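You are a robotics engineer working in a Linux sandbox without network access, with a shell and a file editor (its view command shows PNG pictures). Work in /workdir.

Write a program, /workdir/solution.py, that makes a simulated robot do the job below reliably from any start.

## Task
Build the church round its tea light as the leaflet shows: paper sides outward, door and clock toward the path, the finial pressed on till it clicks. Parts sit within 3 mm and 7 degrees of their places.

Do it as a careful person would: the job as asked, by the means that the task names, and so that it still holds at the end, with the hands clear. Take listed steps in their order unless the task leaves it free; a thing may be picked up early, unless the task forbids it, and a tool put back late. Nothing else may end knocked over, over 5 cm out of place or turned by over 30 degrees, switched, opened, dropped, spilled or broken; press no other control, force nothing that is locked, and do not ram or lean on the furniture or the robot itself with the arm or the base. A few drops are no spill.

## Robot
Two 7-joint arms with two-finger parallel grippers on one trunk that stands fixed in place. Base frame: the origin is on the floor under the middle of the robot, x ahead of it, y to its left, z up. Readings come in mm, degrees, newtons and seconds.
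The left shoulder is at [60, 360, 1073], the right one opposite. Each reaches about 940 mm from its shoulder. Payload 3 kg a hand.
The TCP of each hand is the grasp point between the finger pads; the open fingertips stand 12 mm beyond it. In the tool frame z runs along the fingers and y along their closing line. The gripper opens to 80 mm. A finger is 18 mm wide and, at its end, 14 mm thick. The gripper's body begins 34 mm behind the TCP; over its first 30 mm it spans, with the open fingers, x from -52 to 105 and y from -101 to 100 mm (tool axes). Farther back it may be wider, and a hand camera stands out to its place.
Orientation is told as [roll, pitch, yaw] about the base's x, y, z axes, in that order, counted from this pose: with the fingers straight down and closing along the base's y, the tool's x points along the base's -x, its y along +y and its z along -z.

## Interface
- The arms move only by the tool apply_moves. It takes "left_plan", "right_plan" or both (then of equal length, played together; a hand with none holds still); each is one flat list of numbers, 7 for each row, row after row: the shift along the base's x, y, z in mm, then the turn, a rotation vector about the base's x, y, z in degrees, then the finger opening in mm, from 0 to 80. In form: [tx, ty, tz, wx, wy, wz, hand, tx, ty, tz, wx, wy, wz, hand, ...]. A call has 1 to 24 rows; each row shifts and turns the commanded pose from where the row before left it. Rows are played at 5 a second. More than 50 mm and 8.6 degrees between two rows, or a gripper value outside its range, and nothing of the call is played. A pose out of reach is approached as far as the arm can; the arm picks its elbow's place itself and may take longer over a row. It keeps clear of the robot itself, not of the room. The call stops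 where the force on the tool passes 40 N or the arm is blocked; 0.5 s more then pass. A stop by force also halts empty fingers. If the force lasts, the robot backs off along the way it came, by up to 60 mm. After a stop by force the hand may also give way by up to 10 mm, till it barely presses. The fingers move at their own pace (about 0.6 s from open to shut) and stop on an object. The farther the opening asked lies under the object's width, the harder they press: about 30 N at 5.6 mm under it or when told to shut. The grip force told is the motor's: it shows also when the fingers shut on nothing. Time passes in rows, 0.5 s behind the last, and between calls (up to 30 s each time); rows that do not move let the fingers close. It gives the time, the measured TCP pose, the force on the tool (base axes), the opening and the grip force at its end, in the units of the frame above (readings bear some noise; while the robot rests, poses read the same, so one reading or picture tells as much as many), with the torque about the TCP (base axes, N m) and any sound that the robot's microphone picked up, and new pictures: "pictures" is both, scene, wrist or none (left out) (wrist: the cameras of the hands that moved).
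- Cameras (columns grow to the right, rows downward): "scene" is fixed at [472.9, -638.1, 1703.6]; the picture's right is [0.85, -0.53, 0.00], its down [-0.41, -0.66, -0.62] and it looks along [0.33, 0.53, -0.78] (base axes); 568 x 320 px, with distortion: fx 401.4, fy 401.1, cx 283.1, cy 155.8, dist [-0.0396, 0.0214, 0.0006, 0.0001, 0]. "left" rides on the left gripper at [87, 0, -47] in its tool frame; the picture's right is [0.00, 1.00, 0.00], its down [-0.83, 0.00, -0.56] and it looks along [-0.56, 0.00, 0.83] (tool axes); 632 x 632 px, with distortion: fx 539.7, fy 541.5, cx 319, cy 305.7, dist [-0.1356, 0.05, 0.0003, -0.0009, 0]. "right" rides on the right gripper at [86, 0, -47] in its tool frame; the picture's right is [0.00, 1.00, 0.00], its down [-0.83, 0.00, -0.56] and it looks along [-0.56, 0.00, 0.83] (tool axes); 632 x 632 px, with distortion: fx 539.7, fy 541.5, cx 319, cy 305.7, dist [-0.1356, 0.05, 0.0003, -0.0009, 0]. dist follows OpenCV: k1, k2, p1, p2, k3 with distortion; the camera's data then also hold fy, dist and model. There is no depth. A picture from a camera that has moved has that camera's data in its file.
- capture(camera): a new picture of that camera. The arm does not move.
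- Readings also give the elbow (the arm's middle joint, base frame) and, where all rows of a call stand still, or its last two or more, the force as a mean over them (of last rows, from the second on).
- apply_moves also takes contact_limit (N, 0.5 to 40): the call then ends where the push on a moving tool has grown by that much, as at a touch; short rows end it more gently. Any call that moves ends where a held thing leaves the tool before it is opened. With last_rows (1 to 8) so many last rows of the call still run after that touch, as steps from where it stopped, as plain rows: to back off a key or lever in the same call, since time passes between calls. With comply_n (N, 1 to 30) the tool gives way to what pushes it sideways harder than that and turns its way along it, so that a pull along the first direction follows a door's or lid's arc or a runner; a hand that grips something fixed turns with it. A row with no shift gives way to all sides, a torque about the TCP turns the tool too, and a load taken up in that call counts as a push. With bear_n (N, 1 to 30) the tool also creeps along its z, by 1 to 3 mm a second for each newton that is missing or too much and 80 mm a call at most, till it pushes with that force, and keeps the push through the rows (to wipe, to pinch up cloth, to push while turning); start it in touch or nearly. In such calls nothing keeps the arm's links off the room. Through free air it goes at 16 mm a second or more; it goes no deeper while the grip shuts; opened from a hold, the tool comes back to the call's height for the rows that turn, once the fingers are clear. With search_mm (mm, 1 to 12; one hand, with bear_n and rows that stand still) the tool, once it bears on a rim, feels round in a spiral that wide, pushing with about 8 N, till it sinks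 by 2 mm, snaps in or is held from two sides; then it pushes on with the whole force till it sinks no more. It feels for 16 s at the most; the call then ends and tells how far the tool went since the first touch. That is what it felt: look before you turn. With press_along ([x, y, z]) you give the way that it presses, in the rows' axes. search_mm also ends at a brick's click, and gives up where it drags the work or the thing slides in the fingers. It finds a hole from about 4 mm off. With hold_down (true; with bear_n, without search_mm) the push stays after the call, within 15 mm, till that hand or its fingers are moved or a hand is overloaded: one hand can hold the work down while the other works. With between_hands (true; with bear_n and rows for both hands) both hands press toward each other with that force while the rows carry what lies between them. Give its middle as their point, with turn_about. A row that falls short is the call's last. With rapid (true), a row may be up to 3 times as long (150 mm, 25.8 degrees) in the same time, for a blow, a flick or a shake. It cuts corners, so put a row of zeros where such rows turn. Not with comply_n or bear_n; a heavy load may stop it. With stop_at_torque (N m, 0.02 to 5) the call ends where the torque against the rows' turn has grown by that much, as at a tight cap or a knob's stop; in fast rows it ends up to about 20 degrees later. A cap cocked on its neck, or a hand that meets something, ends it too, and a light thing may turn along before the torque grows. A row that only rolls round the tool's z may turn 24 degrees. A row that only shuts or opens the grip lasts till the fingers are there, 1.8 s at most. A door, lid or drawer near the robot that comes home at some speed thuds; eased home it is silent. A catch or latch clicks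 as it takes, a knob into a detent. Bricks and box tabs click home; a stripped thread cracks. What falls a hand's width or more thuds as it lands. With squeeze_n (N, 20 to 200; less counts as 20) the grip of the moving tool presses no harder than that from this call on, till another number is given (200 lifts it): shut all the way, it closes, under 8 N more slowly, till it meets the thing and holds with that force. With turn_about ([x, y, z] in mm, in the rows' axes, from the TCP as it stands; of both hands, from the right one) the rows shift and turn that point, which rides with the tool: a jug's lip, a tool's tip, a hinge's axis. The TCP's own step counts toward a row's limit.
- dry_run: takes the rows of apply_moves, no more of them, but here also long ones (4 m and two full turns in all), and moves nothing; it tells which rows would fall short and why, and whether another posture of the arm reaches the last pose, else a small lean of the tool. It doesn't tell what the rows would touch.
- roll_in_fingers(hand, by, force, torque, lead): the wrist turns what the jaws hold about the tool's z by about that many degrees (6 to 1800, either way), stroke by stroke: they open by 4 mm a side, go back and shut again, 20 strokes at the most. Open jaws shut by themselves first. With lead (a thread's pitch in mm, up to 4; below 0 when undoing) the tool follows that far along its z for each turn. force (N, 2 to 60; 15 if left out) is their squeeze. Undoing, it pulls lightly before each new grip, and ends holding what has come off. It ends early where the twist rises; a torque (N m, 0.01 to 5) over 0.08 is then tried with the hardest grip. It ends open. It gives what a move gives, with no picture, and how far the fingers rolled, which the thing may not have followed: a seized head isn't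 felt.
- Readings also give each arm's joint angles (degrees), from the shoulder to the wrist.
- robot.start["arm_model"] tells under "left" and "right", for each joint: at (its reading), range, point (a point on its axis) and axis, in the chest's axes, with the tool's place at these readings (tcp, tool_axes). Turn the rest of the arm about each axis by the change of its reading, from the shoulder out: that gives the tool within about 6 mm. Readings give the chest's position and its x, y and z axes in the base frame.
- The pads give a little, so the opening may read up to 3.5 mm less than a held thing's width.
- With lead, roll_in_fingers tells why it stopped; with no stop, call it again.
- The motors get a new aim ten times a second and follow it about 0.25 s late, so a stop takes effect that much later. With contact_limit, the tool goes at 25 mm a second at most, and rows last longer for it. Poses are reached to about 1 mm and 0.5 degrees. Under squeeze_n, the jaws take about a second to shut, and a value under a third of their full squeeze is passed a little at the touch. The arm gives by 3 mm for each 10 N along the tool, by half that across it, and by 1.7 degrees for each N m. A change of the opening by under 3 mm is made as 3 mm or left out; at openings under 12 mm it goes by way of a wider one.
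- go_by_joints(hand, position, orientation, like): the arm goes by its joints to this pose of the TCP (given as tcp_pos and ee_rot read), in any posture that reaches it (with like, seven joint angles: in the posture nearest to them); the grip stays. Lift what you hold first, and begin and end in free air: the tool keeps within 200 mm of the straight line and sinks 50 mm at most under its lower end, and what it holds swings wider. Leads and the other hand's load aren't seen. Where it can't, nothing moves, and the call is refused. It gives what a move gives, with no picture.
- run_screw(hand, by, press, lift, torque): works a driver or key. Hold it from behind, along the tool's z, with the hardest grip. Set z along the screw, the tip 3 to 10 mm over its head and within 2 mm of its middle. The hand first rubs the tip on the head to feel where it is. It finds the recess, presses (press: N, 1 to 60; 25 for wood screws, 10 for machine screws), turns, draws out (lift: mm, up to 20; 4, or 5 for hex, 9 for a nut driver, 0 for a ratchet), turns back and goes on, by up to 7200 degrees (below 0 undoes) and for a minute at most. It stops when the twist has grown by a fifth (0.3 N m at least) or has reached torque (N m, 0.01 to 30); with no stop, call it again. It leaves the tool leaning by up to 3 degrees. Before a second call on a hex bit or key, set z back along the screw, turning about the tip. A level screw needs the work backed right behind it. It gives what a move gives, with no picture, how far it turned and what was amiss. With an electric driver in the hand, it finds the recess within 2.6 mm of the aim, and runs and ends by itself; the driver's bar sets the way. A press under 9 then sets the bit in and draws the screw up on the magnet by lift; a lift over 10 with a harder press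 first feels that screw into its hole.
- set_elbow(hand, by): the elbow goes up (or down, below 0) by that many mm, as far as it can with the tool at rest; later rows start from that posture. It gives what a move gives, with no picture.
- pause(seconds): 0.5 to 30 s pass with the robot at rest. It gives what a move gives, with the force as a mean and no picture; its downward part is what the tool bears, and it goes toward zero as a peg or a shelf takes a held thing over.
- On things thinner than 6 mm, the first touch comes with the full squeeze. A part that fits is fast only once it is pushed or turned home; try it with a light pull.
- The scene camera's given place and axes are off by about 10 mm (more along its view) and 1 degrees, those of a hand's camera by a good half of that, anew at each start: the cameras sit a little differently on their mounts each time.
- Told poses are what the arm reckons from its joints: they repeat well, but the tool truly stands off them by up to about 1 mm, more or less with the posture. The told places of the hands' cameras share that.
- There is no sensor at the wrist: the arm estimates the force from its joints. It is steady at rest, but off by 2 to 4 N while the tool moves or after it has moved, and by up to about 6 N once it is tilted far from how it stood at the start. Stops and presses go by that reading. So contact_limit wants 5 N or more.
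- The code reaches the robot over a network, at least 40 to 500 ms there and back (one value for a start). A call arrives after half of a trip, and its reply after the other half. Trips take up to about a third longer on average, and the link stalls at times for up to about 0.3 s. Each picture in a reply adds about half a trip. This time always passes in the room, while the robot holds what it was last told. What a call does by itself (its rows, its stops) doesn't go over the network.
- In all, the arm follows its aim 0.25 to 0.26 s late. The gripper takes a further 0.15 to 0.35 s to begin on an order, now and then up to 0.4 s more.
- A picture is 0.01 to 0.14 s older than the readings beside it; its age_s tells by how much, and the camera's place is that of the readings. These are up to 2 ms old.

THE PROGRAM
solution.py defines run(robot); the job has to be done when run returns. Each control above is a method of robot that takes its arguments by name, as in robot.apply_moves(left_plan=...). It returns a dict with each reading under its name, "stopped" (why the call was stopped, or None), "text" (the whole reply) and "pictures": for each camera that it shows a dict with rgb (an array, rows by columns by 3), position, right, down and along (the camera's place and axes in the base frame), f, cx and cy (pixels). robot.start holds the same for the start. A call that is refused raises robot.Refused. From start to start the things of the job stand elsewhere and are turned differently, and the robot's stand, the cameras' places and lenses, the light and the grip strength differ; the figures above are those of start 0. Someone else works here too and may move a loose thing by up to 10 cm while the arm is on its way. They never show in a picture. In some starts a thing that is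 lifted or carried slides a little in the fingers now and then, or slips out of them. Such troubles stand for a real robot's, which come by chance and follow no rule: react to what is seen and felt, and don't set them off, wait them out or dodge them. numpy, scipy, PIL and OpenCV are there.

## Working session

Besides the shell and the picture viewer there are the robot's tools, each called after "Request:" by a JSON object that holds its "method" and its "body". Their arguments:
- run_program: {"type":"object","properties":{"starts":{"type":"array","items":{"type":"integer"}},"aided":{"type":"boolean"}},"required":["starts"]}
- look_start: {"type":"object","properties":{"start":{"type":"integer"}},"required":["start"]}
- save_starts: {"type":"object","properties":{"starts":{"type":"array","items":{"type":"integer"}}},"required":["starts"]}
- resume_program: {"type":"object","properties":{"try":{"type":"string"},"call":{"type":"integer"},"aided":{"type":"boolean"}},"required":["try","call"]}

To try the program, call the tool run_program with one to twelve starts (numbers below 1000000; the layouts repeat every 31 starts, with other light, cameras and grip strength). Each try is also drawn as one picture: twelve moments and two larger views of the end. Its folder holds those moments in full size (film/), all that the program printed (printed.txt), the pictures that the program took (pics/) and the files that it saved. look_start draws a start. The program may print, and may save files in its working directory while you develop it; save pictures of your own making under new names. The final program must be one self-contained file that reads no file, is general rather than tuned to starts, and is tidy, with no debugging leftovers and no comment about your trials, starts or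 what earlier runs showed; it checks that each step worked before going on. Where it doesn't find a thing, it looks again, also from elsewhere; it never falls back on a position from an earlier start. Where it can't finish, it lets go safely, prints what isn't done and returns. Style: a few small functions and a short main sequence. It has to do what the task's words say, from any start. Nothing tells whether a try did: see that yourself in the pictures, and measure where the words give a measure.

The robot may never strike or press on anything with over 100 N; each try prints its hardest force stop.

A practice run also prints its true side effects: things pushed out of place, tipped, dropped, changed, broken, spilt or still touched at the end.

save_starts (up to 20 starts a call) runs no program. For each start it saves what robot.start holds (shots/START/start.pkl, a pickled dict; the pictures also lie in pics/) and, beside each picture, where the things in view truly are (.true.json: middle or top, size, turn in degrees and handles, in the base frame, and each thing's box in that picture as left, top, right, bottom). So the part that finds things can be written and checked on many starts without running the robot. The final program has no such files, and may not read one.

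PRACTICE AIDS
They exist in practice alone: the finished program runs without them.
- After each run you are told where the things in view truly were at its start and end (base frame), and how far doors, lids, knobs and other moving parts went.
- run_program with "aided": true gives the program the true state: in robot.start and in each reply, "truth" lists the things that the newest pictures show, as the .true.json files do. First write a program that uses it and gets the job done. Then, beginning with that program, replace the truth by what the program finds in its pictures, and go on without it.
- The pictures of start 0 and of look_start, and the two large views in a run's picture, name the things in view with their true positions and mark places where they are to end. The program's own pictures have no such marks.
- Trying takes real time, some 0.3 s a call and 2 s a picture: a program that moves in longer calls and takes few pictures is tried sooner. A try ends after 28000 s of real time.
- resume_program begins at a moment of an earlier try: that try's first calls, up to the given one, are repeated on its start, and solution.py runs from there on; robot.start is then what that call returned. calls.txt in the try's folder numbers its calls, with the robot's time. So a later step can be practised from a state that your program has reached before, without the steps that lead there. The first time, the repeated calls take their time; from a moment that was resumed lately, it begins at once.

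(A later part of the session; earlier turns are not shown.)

```bash
cd /workdir && cat src/p3_view.py src/p4_find.py
```

```text
# ---------------------------------------------------------------- pictures and edge fitting

NUDGES = [twist(0.1 * axis) for axis in np.eye(6)]
PAINTS = {"white": ((-0.04, 0.05), (-0.1, 0.05), (0.9, 9)),
          "paper": ((-0.01, 0.07), (-0.16, -0.02), (0.5, 9)),
          "dial": ((-0.02, 0.22), (-0.28, 0.02), (0.3, 9)),
          "wood": ((0.08, 0.25), (-0.36, -0.17), (0.2, 9)),
          "gold": ((0.08, 0.3), (-1.3, -0.42), (0.1, 9)),
          "red": ((0.45, 1.3), (-0.15, 0.15), (-0.1, 9)),
          "green": ((-0.55, -0.28), (-0.25, -0.08), (0.1, 9)),
          "blue": ((-0.6, -0.1), (0.2, 0.9), (-0.2, 9)),
          "bristle": ((-0.05, 0.07), (-0.1, 0.03), (0.35, 1.25))}


def disc(radius):
    return cv2.getStructuringElement(cv2.MORPH_ELLIPSE, (2 * radius + 1,) * 2)


class View:
    """One picture. Its camera stands at told @ mount, where mount is the camera's measured error."""

    def __init__(self, picture, mount=None):
        self.told = pose(picture["position"])
        axes = np.column_stack([picture[k] for k in ("right", "down", "along")])
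        self.told[:3, :3] = Rotation.from_matrix(axes).as_matrix()
        self.mount = np.eye(4) if mount is None else mount
        self.focal = np.array([picture["f"], picture.get("fy", picture["f"])], float)
        self.centre = np.array([picture["cx"], picture["cy"]], float)
        self.dist = np.array(picture.get("dist", np.zeros(5)), float)
        self.rgb = np.asarray(picture["rgb"], np.uint8)
        self.size = np.array(self.rgb.shape[1::-1])
        self.blinds = []
        self.grains, self.tints = {}, {}

    @property
    def camera(self):
        return self.told @ self.mount

    def lens(self, points):
        x, y = (points[:, :2] / np.maximum(points[:, 2:], 1)).T.clip(-1.3, 1.3)
        k1, k2, p1, p2, k3 = self.dist
        r = x * x + y * y
        scale = 1 + r * (k1 + r * (k2 + r * k3))
        bent = [x * scale + 2 * p1 * x * y + p2 * (r + 2 * x * x), y * scale + p1 * (r + 2 * y * y) + 2 * p2 * x * y]
        return np.column_stack(bent) * self.focal + self.centre

    def project(self, points):
        return self.lens(carry(inv(self.camera), points))

    def inside(self, pixels, border=3):
        return ((pixels >= border) & (pixels <= self.size - 1 - border)).all(1)

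    def rays(self, pixels):
        plain = (np.asarray(pixels, float).reshape(-1, 1, 2) - self.centre) / self.focal
        plain = cv2.undistortPoints(plain, np.eye(3), self.dist)[:, 0]
        return np.column_stack([plain, np.ones(len(plain))]) @ self.camera[:3, :3].T

    def ground(self, pixels, z):
        """Where the sight lines of pixels meet the level z."""
        eye, rays = self.camera[:3, 3], self.rays(pixels)
        return eye + rays * ((z - eye[2]) / np.minimum(rays[:, 2:], -1e-3))

    def free(self, points, others=()):
        """Which points lie in the picture with neither the hand nor one of the other things before them."""
        clear = self.inside(self.project(points))
        for shape, T in [(s, self.told @ H) for s, H in self.blinds] + list(others):
            back = inv(T)
            clear[clear] = ~shape.hides(carry(back, self.camera[:3, 3]), carry(back, points[clear]),
                                        getattr(shape, "margin", -0.15))
        return clear

    def edges(self, shape, T, others=()):
        """The visible edge points of a shape: index, pixel and the edge's normal in the picture."""
        index = shape.showing(carry(inv(T), self.camera[:3, 3]))
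        index = index[self.free(carry(T, shape.points[index]), others)]
        pixels = self.project(carry(T, shape.points[index]))
        along = self.project(carry(T, shape.points[index] + 0.2 * shape.along[index])) - pixels
        return index, pixels, unit(along)[:, ::-1] * [1, -1]

    def cover(self, placed):
        """The pixels that placed shapes take up."""
        mask = np.zeros(self.rgb.shape[:2], np.uint8)
        for shape, T in placed:
            for solid in shape.solids:
                corners = carry(inv(self.camera) @ T, solid.corners)
                if corners[:, 2].min() > 1:
                    cv2.fillConvexPoly(mask, cv2.convexHull(np.rint(self.lens(corners)).astype(np.int32)), 1)
        return mask

    def vacant(self, others):
        """The pixels well clear of the hand and the other things."""
        taken = self.cover([(s, self.told @ H) for s, H in self.blinds] + list(others))
        return cv2.dilate(taken, np.ones((7, 7), np.uint8)) == 0

    def colours(self):
        """Per pixel, the logarithms of redness, blueness and brightness against the dark counter."""
        image = cv2.GaussianBlur(self.rgb.astype(np.float32), (0, 0), 1) + 8
        level = image.mean(2)
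        image = np.log(image / np.median(image[level <= np.percentile(level, 40)], axis=0))
        return np.dstack([image[..., 0] - image[..., 1], image[..., 2] - image[..., 1], image.max(2)])

    def tint(self, paint):
        """Per pixel, how well it matches a paint, from 0 to 1."""
        if paint not in self.tints:
            low, high = np.array(PAINTS[paint], np.float32).T
            miss = np.maximum(low - self.colours, self.colours - high).clip(0) / np.float32([0.04, 0.05, 0.2])
            match = np.exp(-np.square(miss).sum(2))
            if paint == "bristle":
                level = self.colours[..., 2]
                rough = cv2.medianBlur(abs(level - cv2.GaussianBlur(level, (0, 0), 2.5)), 5)
                match *= np.clip(cv2.GaussianBlur(rough, (0, 0), 3) / 0.016 - 0.4, 0, 1)
                match = cv2.morphologyEx(cv2.medianBlur(match, 5), cv2.MORPH_OPEN, disc(6))
            self.tints[paint] = match
        return self.tints[paint]

    def grain(self, blur):
        """Per pixel, the direction of the colour steps near it as a doubled-angle vector of length 0 to 1."""
        if blur not in self.grains:
            image = cv2.GaussianBlur(np.sqrt(self.rgb.astype(np.float32) + 20) * 24, (0, 0), 1.0)
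            x, y = (cv2.Sobel(image, -1, *axis, scale=1 / 8) for axis in ((1, 0), (0, 1)))
            tensor = np.dstack([(x * x - y * y).sum(2), (2 * x * y).sum(2), (x * x + y * y).sum(2)])
            tensor = cv2.GaussianBlur(tensor[..., :2] / (tensor[..., 2:] + 20), (0, 0), blur)
            self.grains[blur] = tensor * max(1, blur / 1.5)
        return self.grains[blur]

    def steps(self, pixels, normals, reach):
        """The three strongest colour steps across each edge point: offsets in pixels, and strengths."""
        offsets = np.arange(-reach - 2.5, reach + 2.6, 0.5)
        image, profile = self.rgb.astype(np.float32), 0
        for side in (-1.2, 0, 1.2):
            middle = pixels + side * normals[:, ::-1] * [1, -1]
            where = (middle[:, None] + offsets[:, None] * normals[:, None]).astype(np.float32)
            profile = profile + cv2.remap(image, where, None, cv2.INTER_LINEAR, borderMode=cv2.BORDER_REPLICATE) / 3
        slope = np.linalg.norm(gaussian_filter1d(profile, 1.3, axis=1, order=1), axis=2) * 2
        before, here, after = slope[:, 3:-5], slope[:, 4:-4], slope[:, 5:-3]
        peaks = np.where((here > before) & (here >= after), here, 0)
        where = offsets[4:-4] + 0.25 * (before - after) / np.minimum(before - 2 * here + after, -1e-6)
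        best = np.argsort(-peaks, axis=1)[:, :3]
        return np.take_along_axis(where, best, 1), np.take_along_axis(peaks, best, 1)


def pixel_slopes(view, points, frame):
    """How the pixels of points move per unit of each axis of a twist about the frame."""
    pixels, local = view.project(points), carry(inv(frame), points)
    return np.array([view.project(carry(frame @ nudge, local)) - pixels for nudge in NUDGES]) / 0.1


def match_edges(view, shape, T, frame, reach, others):
    """Per visible edge point: how a twist moves it across its edge, its miss in pixels, and a weight."""
    index, pixels, normals = view.edges(shape, T, others)
    if len(index) < 4:
        return np.zeros((0, 6)), np.zeros(0), np.zeros(0)
    offsets, strengths = view.steps(pixels, normals, reach)
    trust = np.clip((strengths - 2.5) / 10, 0, 1) * (strengths / (strengths[:, :1] + 1e-6)) ** 0.5
    weights = trust / (1 + (offsets / (0.4 * reach)) ** 2) ** 2
    best = weights.argmax(1)[:, None]
    slopes = (pixel_slopes(view, carry(T, shape.points[index]), frame) * normals).sum(2).T
    return slopes, np.take_along_axis(offsets, best, 1)[:, 0], np.take_along_axis(weights, best, 1)[:, 0]


def fit(views, shape, T, pivot, slack, others=(), reaches=(6, 4, 3, 2, 2)):
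    """Slide a shape's edges onto the pictures. Slack is how far it may stray, per axis of the pivot, a frame
    that rides on the shape. Gives the pose and the share of the visible edge that was found there."""
    stiffness, strayed = 1 / np.square(np.array(slack, float)), np.zeros(6)
    for reach in reaches:
        matches = [match_edges(view, shape, T, T @ pivot, reach, others) for view in views]
        slopes, misses, weights = (np.concatenate(part) for part in zip(*matches))
        if len(misses) < 8:
            return T, 0.0
        robust = weights
        for _ in range(4):
            weighted = slopes.T * robust
            step = np.linalg.solve(weighted @ slopes + np.diag(stiffness), weighted @ misses - stiffness * strayed)
            robust = weights / (1 + ((misses - slopes @ step) / (0.3 * reach)) ** 2)
        T, strayed = T @ pivot @ twist(step) @ inv(pivot), strayed + step
    return T, float(np.mean((weights > 0.03) & (abs(misses - slopes @ step) < 1.2)))


def grid(spans, step):
    """All twists within the half widths given per axis; step is one number or one per axis."""
    axes = [np.linspace(-half, half, 2 * int(np.ceil(half / size)) + 1)
            for half, size in zip(spans, np.broadcast_to(step, 6))]
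    return np.stack(np.meshgrid(*axes), -1).reshape(-1, 6)


def search(views, shape, guesses, pivot, twists, blur=2.0, others=(), keep=3, paint=False):
    """The poses, among the guesses moved by the small twists, that lie best along the pictures' edges
    and, if asked, on the shape's paint."""
    def sample(view, image, points, T):
        shifts = np.tensordot(twists, pixel_slopes(view, points, T @ pivot), 1)
        where = np.rint(view.project(points) + shifts).astype(int).clip(0, view.size - 1)
        return image[where[..., 1], where[..., 0]]

    found, dots = [], shape.dots[shape.paint]
    for T in guesses:
        total, count = np.zeros(len(twists)), 0
        for view in views:
            index, _, normals = view.edges(shape, T, others)
            some = np.unique(np.linspace(0, len(index) - 1, min(len(index), 160)).astype(int))
            grain, (x, y) = sample(view, view.grain(blur), carry(T, shape.points[index[some]]), T), normals[some].T
            total += grain[..., 0] @ (x * x - y * y) + grain[..., 1] @ (2 * x * y)
            count += len(some)
            if paint:
                total += len(some) * sample(view, view.tint(shape.paint), carry(T, dots[::len(dots) // 60 + 1]), T).mean(1)
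        for _ in range(keep if len(guesses) < 4 else 1):
            best = total.argmax()
            found.append((total[best] / (count + 10), T @ pivot @ twist(twists[best]) @ inv(pivot)))
            total[np.linalg.norm(twists - twists[best], axis=1) < 3] = -1e3
    return [T for _, T in sorted(found, key=first, reverse=True)[:keep]]


def level_pivot(shape, T):
    """A frame in the middle of a shape that is level when the shape stands at T."""
    pivot = pose(shape.middle)
    if lean(T) > 20:
        pivot[:3, :3] = T[:3, :3].T
    return pivot
# ---------------------------------------------------------------- finding things

CELL = 4.0


def patch(shape, rest):
    """The middle and the half sides of the low part of a shape that lies in a rest."""
    corners = carry(rest, shape.corners)
    corners = corners[corners[:, 2] < 70]
    return (corners.min(0) + corners.max(0)) / 2, np.ptp(corners[:, :2], axis=0).clip(18, None) / 2


def spots(views, shape, rest, centre, radius, others, count):
    """The places near centre, a point on the table, where a patch of the shape's paint and size stands out."""
    middle, half = patch(shape, rest)
    ticks = np.arange(-radius, radius + 1, CELL)
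    cells = np.stack(np.meshgrid(ticks, ticks, [min(middle[2], 30)]), -1)[:, :, 0] + centre
    tint, seen = np.zeros((2, len(ticks), len(ticks)))
    for view in views:
        pixels = view.project(cells.reshape(-1, 3)).reshape(*tint.shape, 2).astype(np.float32)
        pixels[np.linalg.norm(cells - view.camera[:3, 3], axis=2) > 750] = -9
        vacant = view.vacant(others).astype(np.float32)
        tint += cv2.remap(view.tint(shape.paint) * vacant, pixels, None, cv2.INTER_LINEAR)
        seen += cv2.remap(vacant, pixels, None, cv2.INTER_LINEAR)
    tint = cv2.morphologyEx(((tint + 0.1) / (seen + 0.25)).astype(np.float32), cv2.MORPH_CLOSE, np.ones((5, 5)))
    score = 0
    reach = int(np.hypot(*half) / CELL) + 7
    plane = np.stack(np.meshgrid(*[np.arange(-reach, reach + 1) * CELL] * 2), -1)
    for yaw in np.arange(0, 180, 600 / half.max() if half.max() > 30 else 180):
        out = (abs(plane @ pose(yaw=yaw)[:2, :2]) - half).max(2)
        inside, ring = out < -1, (out > 7) & (out < 24)
        score = np.maximum(score, cv2.filter2D(tint, -1, inside / inside.sum() - ring / ring.sum()))
    found = []
    while len(found) < count and score.max() > 0.1:
        found.append(cells[np.unravel_index(score.argmax(), score.shape)] * [1, 1, 0] + centre * UP)
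        score[np.linalg.norm((cells - found[-1])[..., :2], axis=2) < 1.3 * half.max() + 12] = 0
    return found


def best_views(views, point, others, count=3):
    """The views that show a point best: near, unhidden and well inside the picture."""
    def merit(view):
        margin = (view.size / 2 - abs(view.project(point[None])[0] - view.size / 2)).min()
        return min(margin, 90) * (0.2 + view.free(point[None], others)[0]) / np.linalg.norm(view.camera[:3, 3] - point)
    return sorted((view for view in views if merit(view) > 0), key=lambda view: -merit(view))[:count]


def likeness(views, shape, T, others):
    """How well the paints show on a shape standing at T, less how much its paint shows round it;
    and the share of it that the best view has in sight."""
    matches, halo, sight = collections.defaultdict(list), [], 0
    for view in views:
        shown = []
        for paint, dots in shape.dots.items():
            dots = carry(T, dots[~shape.hides(carry(inv(T), view.camera[:3, 3]), dots)])
            free = view.free(dots, others)
            x, y = np.rint(view.project(dots[free])).astype(int).T
            matches[paint] += view.tint(paint)[y, x].tolist()
            shown += free.tolist()
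        away, sight = cv2.distanceTransform(1 - view.cover([(shape, T)]), cv2.DIST_L2, 3), max(sight, np.mean(shown))
        halo += view.tint(shape.paint)[(away > 4) & (away < 12) & view.vacant(others)].tolist()
    weights = {paint: len(match) ** 0.25 for paint, match in matches.items() if len(match) > 5}
    inside = sum(weight * np.mean(matches[paint]) for paint, weight in weights.items()) / (sum(weights.values()) + 0.1)
    return inside - sum(halo) / (len(halo) + 20), sight


def painted(views, shape, T, others):
    """How well its last mark shows on the front of a shape standing at T; below 0 if no picture shows that place."""
    match, paint = [], shape.marks[-1].paint
    for view in views:
        eye = carry(inv(T), view.camera[:3, 3])
        dots = carry(T, shape.dots[paint][unit(eye - shape.dots[paint])[:, 1] < -0.22])
        x, y = np.rint(view.project(dots[view.free(dots, others)])).astype(int).T
        match += view.tint(paint)[y, x].tolist()
    return np.mean(match) if len(match) > 0.3 * len(shape.dots[paint]) else -1


def locate(views, shape, guesses, others, spans, slack=(3, 3, 0.3, 0.01, 0.01, 3)):
    """The best pose within spans (per axis of a level frame) of the guesses, and its merit, from 0 to about 1."""
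    pivot, coarse = level_pivot(shape, guesses[0]), max(1, max(spans[:3]) / 8)
    degree = np.degrees(1.5 * coarse / np.linalg.norm(shape.corners[:, :2] - shape.middle[:2], axis=1).max())
    twists = grid(spans, (coarse, coarse, 2 * coarse, degree, degree, degree))
    found = []
    for T in search(views, shape, guesses, pivot, twists, 1 + coarse, others, 6 if shape is FINIAL else 4, True):
        T, share = fit(views, shape, T, pivot, slack, others)
        paint, sight = likeness(views, shape, T, others)
        found.append(((share + paint) / 2 * min(1, sight / (0.1 if shape is LEAFLET else 0.4)), T))
    return max(found, key=first)


def find(views, shape, rests, turns, centre, radius, others, count, enough=0.72, rise=0):
    """Poses of a shape lying in one of its rests near centre, with their merits, the best first."""
    found = []
    for spot in spots(views, shape, rests[0], centre, radius, others, count):
        if found and max(map(first, found)) > enough:
            break
        near = best_views(views, spot + patch(shape, rests[0])[0] * UP, others)
        for rest in rests if near else ():
            size, whole = np.ptp(shape.corners, axis=0).max(), 360 if lean(rest) > 20 else 360 / turns
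            step = 0 if whole < 20 else 30 if size < 70 else 15
            middle = pose(-patch(shape, rest)[0] * [1, 1, 0]) @ rest
            guesses = [pose(spot, yaw=yaw) @ middle for yaw in np.arange(0, whole, step or 360)]
            span = np.clip(size / 2.5, 10, 24)
            found.append(locate(near, shape, guesses, others, (span, span, rise, 0, 0, step / 2),
                                (3, 3, 0.3 + rise / 4, 0.01, 0.01, 3)))
    return sorted(found, key=first, reverse=True)
```

```bash
cd /workdir && cat src/p5_arm.py src/p6_plan.py
```

```text
# ---------------------------------------------------------------- arms

BALL = unit(np.array([p for p in np.ndindex(5, 5, 5) if 0 in p or 4 in p]) - 2.0)


class Trouble(Exception):
    """A step did not go as planned."""


class Lost(Trouble):
    """A thing is not where it was thought to be, and has to be looked for."""

    def __init__(self, thing, why):
        super().__init__(why)
        thing.T = None


class Chain:
    """An arm's kinematics, for many postures at once."""

    def __init__(self, model, chest):
        self.zero = np.array(model["at"], float)
        self.points = carry(chest, model["point"])
        self.axes = unit(np.array(model["axis"], float)) @ chest[:3, :3].T
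        self.home = pose(carry(chest, model["tcp"]))
        self.home[:3, :3] = chest[:3, :3] @ Rotation.from_matrix(np.array(model["tool_axes"]).T).as_matrix()
        low, high = np.array(model["range"], float).T
        self.low = np.maximum(low + 5, [-160, -70, -65, 33, -115, -20, -360])
        self.high = np.minimum(high - 5, [160, 85, 65, 165, 115, 170, 360])

    def forward(self, joints):
        """Tool poses, and the points and axes of the joints."""
        turn, shift, points, axes = np.eye(3)[None], np.zeros((len(joints), 3)), [], []
        for angle, point, axis in zip((joints - self.zero).T, self.points, self.axes):
            points.append(turn @ point + shift)
            axes.append(turn @ axis + 0 * shift)
            turn = turn @ Rotation.from_rotvec(np.outer(angle, axis), degrees=True).as_matrix()
            shift = points[-1] - turn @ point
        tools = np.tile(np.eye(4), (len(joints), 1, 1))
        tools[:, :3, :3], tools[:, :3, 3] = turn, shift
        return tools @ self.home, np.stack(points, 1), np.stack(axes, 1)

    def follow(self, targets, joints, rounds=16):
        """Postures for the targets, reached from the given ones, and which of them got there."""
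        joints, reached, busy = np.array(joints, float), np.zeros(len(targets), bool), np.arange(len(targets))
        for _ in range(rounds):
            now, wanted = joints[busy], targets[busy]
            tools, points, axes = self.forward(now)
            turn = Rotation.from_matrix(wanted[:, :3, :3] @ tools[:, :3, :3].transpose(0, 2, 1))
            error = np.hstack([wanted[:, :3, 3] - tools[:, :3, 3], 3 * turn.as_rotvec(degrees=True)])
            reached[busy] = np.linalg.norm(error, axis=1) < 0.5
            slopes = np.concatenate([np.radians(np.cross(axes, tools[:, None, :3, 3] - points)), 3 * axes], 2)
            ease = np.tile([1, 1, 0.15, 1, 0.6, 1, 1], (len(now), 1))
            for _ in range(2):
                eased = slopes * ease[..., None]
                step = (eased @ np.linalg.solve(slopes.transpose(0, 2, 1) @ eased + 0.1 * np.eye(6),
                                                error[..., None]))[..., 0]
                ease[((now >= self.high) & (step > 0)) | ((now <= self.low) & (step < 0))] = 1e-4
            step *= np.minimum(1, 25 / (abs(step).max(1, keepdims=True) + 1e-9))
            joints[busy] = np.where(reached[busy, None], now, np.clip(now + step, self.low, self.high))
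            busy = busy[~reached[busy]]
            if not len(busy):
                break
        return joints, reached

    def strain(self, joints):
        """How awkward postures are: near their limits, stretched or twisted."""
        room = np.minimum(joints - self.low, self.high - joints)
        return (np.clip(1 - room / 20, 0, 1) ** 2).sum(1) * 2 + (joints[:, 2] / 50) ** 2 + (joints[:, 4] / 90) ** 2

    def outline(self, joints):
        """Tool poses, and points on balls that stand for the forearm and the wrist."""
        tools, points, axes = self.forward(joints)
        wrist, down = points[:, 5], tools[:, :3, 2]
        along = axes[:, 4] * np.sign(self.axes[4] @ (self.points[5] - self.points[3]))
        aside = unit(np.cross(points[:, 6] - wrist, down))
        balls = [(wrist - back * along + out * aside, radius) for back, out, radius in
                 ((0, 0, 55), (0, 80, 50), (70, 85, 42), (140, 70, 45), (210, 20, 58), (290, 0, 60), (370, 0, 60))]
        balls += [(tools[:, :3, 3] - back * down, 46) for back in (150, 190, 230)]
        return tools, np.concatenate([centre[:, None] + radius * BALL for centre, radius in balls], 1)

    def solve(self, targets, barred=None):
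        """The easiest posture for each target and its strain, which is infinite where there is none."""
        reach = targets[:, :3, 3] - 200 * targets[:, :3, 2] - self.points[0]
        swing = np.degrees(np.arctan2(reach[:, 1], reach[:, 0])) * np.sign(self.axes[0, 2])
        seeds = np.array([[-0.6 * elbow, 20, elbow, 90, 0, 70, wrist] for elbow in (0, -40, 40)
                          for wrist in (-160, -45, 70)])[:, None] + np.outer(swing, np.eye(7)[0])
        joints, reached = self.follow(np.tile(targets, (len(seeds), 1, 1)), seeds.reshape(-1, 7), 20)
        if barred and reached.any():
            reached[reached] = ~barred(joints[reached])
        strain = np.where(reached, self.strain(joints), np.inf).reshape(len(seeds), -1)
        return joints.reshape(seeds.shape)[strain.argmin(0), np.arange(len(targets))], strain.min(0)


class Arm:
    """One arm with its gripper and camera. Its load, if any, stands at tool @ hold.
    Moves count from aim, the commanded pose, which is learnt anew from the readings after a stop."""

    def __init__(self, robot, name):
        self.robot, self.name, self.side = robot, name, 1 if name == "left" else -1
        chest = pose(robot.start["chest position"])
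        chest[:3, :3] = Rotation.from_matrix(np.array(robot.start["chest axes"]).T).as_matrix()
        self.chain = Chain(robot.start["arm_model"][name], chest)
        self.mount, self.calibrated, self.parked, self.load, self.hold = np.eye(4), False, False, None, None
        self.aim, self.doubt, self.clicks = None, np.inf, 0
        self.read(robot.start)
        self.grip = min(80.0, self.opening)

    def read(self, reply):
        self.reply = reply
        self.tool = pose(reply[f"{self.name}_tcp_pos"], *reply[f"{self.name}_ee_rot"]) @ DOWN
        self.joints = np.array(reply[f"{self.name}_joint angles"], float)
        self.opening = float(reply[f"{self.name}_opening"])
        self.force = np.array(reply[f"{self.name}_contact_force"], float)
        self.clicks += any(sound in str(reply.get("heard")) for sound in ("snap", "click"))
        if reply["stopped"] or "out of reach" in reply["text"] or self.doubt == np.inf:
            self.aim, self.doubt = self.tool.copy(), 1.0
        elif abs(self.force[2]) < 8:
            self.aim = self.aim @ twist(untwist(inv(self.aim) @ self.tool) * self.doubt / (1 + self.doubt))
            self.doubt = self.doubt / (1 + self.doubt) + 0.02

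    def trace(self, poses, **options):
        """Pass through poses, one a row; False if the move was stopped."""
        for done in range(0, len(poses), 24):
            plan = []
            for T in poses[done:done + 24]:
                plan += [*(T - self.aim)[:3, 3].tolist(), *untwist(T @ inv(self.aim))[3:].tolist(), self.grip]
                self.aim = T.copy()
            self.read(self.robot.apply_moves(**{f"{self.name}_plan": plan}, **options))
            if self.reply["stopped"]:
                return False
        return True

    def move(self, T, pace, **options):
        """Go straight to a pose at pace mm a row; False if the move was stopped."""
        way, (length, angle) = untwist(inv(self.aim) @ T), gap(self.aim, T)
        count = 1 + int(max(length / pace, angle / min(7, pace / 2)))
        return self.trace([self.aim @ twist(way * (i + 1) / count) for i in range(count)], **options)

    def check(self):
        if self.load and self.opening < 1.5:
            raise Trouble(f"the {self.load.name} slipped out of the fingers")
        if self.reply["stopped"]:
            raise Trouble(f"the {self.name} arm was stopped: {self.reply['stopped']}")

    def go(self, T, pace=15.0, **options):
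        if max(gap(self.aim, T)) > 0.1:
            self.move(T, pace, **options)
            self.check()

    def swing(self, joints):
        """Go by the joints into a posture; False if the robot refuses."""
        if abs(joints - self.joints).max() < 1:
            return True
        tool = self.chain.forward(joints[None])[0][0]
        angles = Rotation.from_matrix((tool @ DOWN)[:3, :3]).as_euler("xyz", degrees=True)
        try:
            reply = self.robot.go_by_joints(hand=self.name, position=tool[:3, 3].tolist(),
                                            orientation=angles.tolist(), like=joints.tolist())
        except self.robot.Refused as refusal:
            print("  refused", self.joints.round(), joints.round(), str(refusal)[:60])
            return False
        self.aim, self.doubt = tool, 0.02
        self.read(reply)
        self.check()
        return True

        self.grip = float(np.clip(opening, 0, 80))
        self.trace([self.aim])

    def look(self):
        self.trace([self.aim] * 2, pictures="wrist")
        picture = self.reply["pictures"].get(self.name) or self.robot.capture(camera=self.name)["pictures"][self.name]
        view = View(picture, self.mount)
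        view.blinds = [(hand_shape(round(self.opening), False), inv(view.told) @ self.tool)]
        if self.load:
            view.blinds.append((self.load.shape, inv(view.told) @ self.tool @ self.hold))
        return view
# ---------------------------------------------------------------- planning


def spread(poses, points):
    return points @ poses[:, :3, :3].transpose(0, 2, 1) + poses[:, None, :3, 3]


def raised(T, height):
    return pose((0, 0, height)) @ T


class Room:
    """The heights of what stands on the table, on a 1 mm grid. What is clear of it is clear from above, too."""

    def __init__(self, table, placed):
        solids = [(solid, T) for shape, T in placed for solid in shape.solids]
        corners = np.vstack([carry(T, solid.corners) for solid, T in solids] + [np.zeros(3)])[:, :2]
        self.origin = np.floor(corners.min(0)) - 40
        heights = np.full((np.ceil(corners.max(0)) + 40 - self.origin).astype(int), table, np.float32)
        for solid, T in solids:
            cells = carry(T, solid.corners)[:, :2] - self.origin
            (x0, y0), (x1, y1) = cells.min(0).astype(int), cells.max(0).astype(int) + 2
            a, b, c, d = (solid.planes @ inv(T)).T
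            x, y = np.meshgrid(np.arange(x0, x1) + self.origin[0], np.arange(y0, y1) + self.origin[1], indexing="ij")
            z = (0.3 - a * x[..., None] - b * y[..., None] - d) / np.where(abs(c) < 1e-6, 1e-6, c)
            top, bottom = z[..., c > -1e-6].min(2), z[..., c <= -1e-6].max(2)
            heights[x0:x1, y0:y1] = np.maximum(heights[x0:x1, y0:y1], np.where(top >= bottom, top, table))
        self.table, self.maps = table, {0: heights}

    def hits(self, points, margin):
        """Per row of points, whether one of them comes closer to something than the margin."""
        if margin not in self.maps:
            self.maps[margin] = cv2.dilate(self.maps[0], disc(margin)) + 0.7 * margin
        heights = self.maps[margin]
        cells = np.rint(points[..., :2] - self.origin).astype(int).clip(0, np.array(heights.shape) - 1)
        return (points[..., 2] < heights[cells[..., 0], cells[..., 1]]).any(-1)

    def crowding(self, tools, opening):
        """How tight the hand stands at each tool pose: 0 with room to spare, infinite where it would touch."""
        solids = hand_shape(round(opening)).solids
        fingers, body = spread(tools, skins(solids[:4], 3)), spread(tools, skins(solids[4:], 7))
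        tight = self.hits(fingers, 3) + 1.0 * self.hits(body, 7) + self.hits(body, 15)
        tight += body[..., 2].min(1) < self.table + 24
        return np.where(self.hits(fingers, 1) | self.hits(body, 4), np.inf, 0.7 * tight)

    def blocks(self, arm, joints, margin):
        """In which postures the arm, its hand or its load come closer to something than the margin."""
        tools, links = arm.chain.outline(joints)
        points = skins(hand_shape(round(arm.opening)).solids, 10)
        if arm.load:
            points = np.vstack([points, carry(arm.hold, skins(arm.load.shape.solids, 8))])
        return self.hits(spread(tools, points), margin) | self.hits(links, 15 if margin > 8 else 8)


def rate(arm, room, tools, opening, rise):
    """Per tool pose, the cost of coming down to it from the height rise, and the posture at that height."""
    cost, postures = np.full(len(tools), np.inf), np.zeros((len(tools), 7))
    stretch = np.linalg.norm(tools[:, :3, 3] - 200 * tools[:, :3, 2] - arm.chain.points[0], axis=1)
    index = np.flatnonzero((abs(tools[:, 2, 1]) < 0.15) & (stretch < 830) & (arm.side * tools[:, 1, 3] > -260))
    cost[index] = room.crowding(tools[index], opening)
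    index = np.flatnonzero(cost < np.inf)
    if len(index):
        high, strain = arm.chain.solve(raised(tools[index], rise), lambda q: room.hits(arm.chain.outline(q)[1], 15))
        low, reached = arm.chain.follow(tools[index], high)
        reached &= ~room.hits(arm.chain.outline(low)[1], 15)
        cost[index] += np.where(reached, (strain + arm.chain.strain(low)) / 2, np.inf)
        postures[index] = high
    return cost, postures


def grasp_options(arm, room, thing, T, spare, rise):
    """For each grip on a thing that stands at T: the least cost, the tool pose and the posture above it."""
    tools = T @ thing.turns @ np.array([grip.pose for grip in thing.grips])[:, None]
    cost, postures = rate(arm, room, tools.reshape(-1, 4, 4), thing.grips[0].width + 2 * spare, rise)
    best = cost.reshape(len(tools), -1).argmin(1) + np.arange(len(tools)) * len(thing.turns)
    return cost[best], tools.reshape(-1, 4, 4)[best], postures[best]


def clearing(arm, room, joints):
    """The lowest tool pose and posture straight above a posture in which the arm stands clear."""
    tools = np.array([raised(arm.chain.forward(joints[None])[0][0], height) for height in range(0, 200, 10)])
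    postures, reached = arm.chain.follow(tools, np.tile(joints, (len(tools), 1)))
    clear = reached & ~room.blocks(arm, postures, 12)
    best = clear.argmax() if clear.any() else max(0, reached.sum() - 1)
    return tools[best], postures[best]


def route(arm, room, goal, skip):
    """Postures that lead the arm from where it stands to the goal posture, clear of the room.
    The shortest skip ways are passed over."""
    def line(a, b):
        return np.linspace(a, b, int(abs(b - a).max() / 1.5) + 8)

    def leaves(a, b, margin):
        blocked = room.blocks(arm, line(a, b), margin)
        return not blocked[blocked.argmin():].any()

    def lifts(joints):
        tool = arm.chain.forward(joints[None])[0][0]
        inward = unit((arm.chain.points[0] - tool[:3, 3]) * [1, 1, 0])
        ways = ((0, 0), (50, 0), (110, 0), (20, 70), (70, 70), (180, 30), (160, 150), (280, 100), (330, 250))
        targets = np.array([pose(up * UP + back * inward) @ tool for up, back in ways])
        postures = arm.chain.follow(targets, np.tile(joints, (len(ways), 1)))[0]
        return [(up + back, q) for (up, back), q in zip(ways, postures)
                if up == 0 or (q[3] > min(40, joints[3]) and leaves(joints, q, 3) and leaves(joints, q, 8))]

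    ends = lifts(goal)
    pairs = sorted(((g + h, a, b) for g, a in lifts(arm.joints) for h, b in ends), key=first)[skip:]
    for margin in (30, 12):
        for _, a, b in pairs:
            way = line(a, b)
            heights = arm.chain.forward(way)[0][:, 2, 3]
            if heights.min() > min(heights[0], heights[-1]) - 40 and not room.blocks(arm, way, margin).any():
                return list(np.linspace(a, b, int(abs(b - a)[:6].max() / 50) + 2)) + [goal]
    raise Trouble("no free way for the arm")
```

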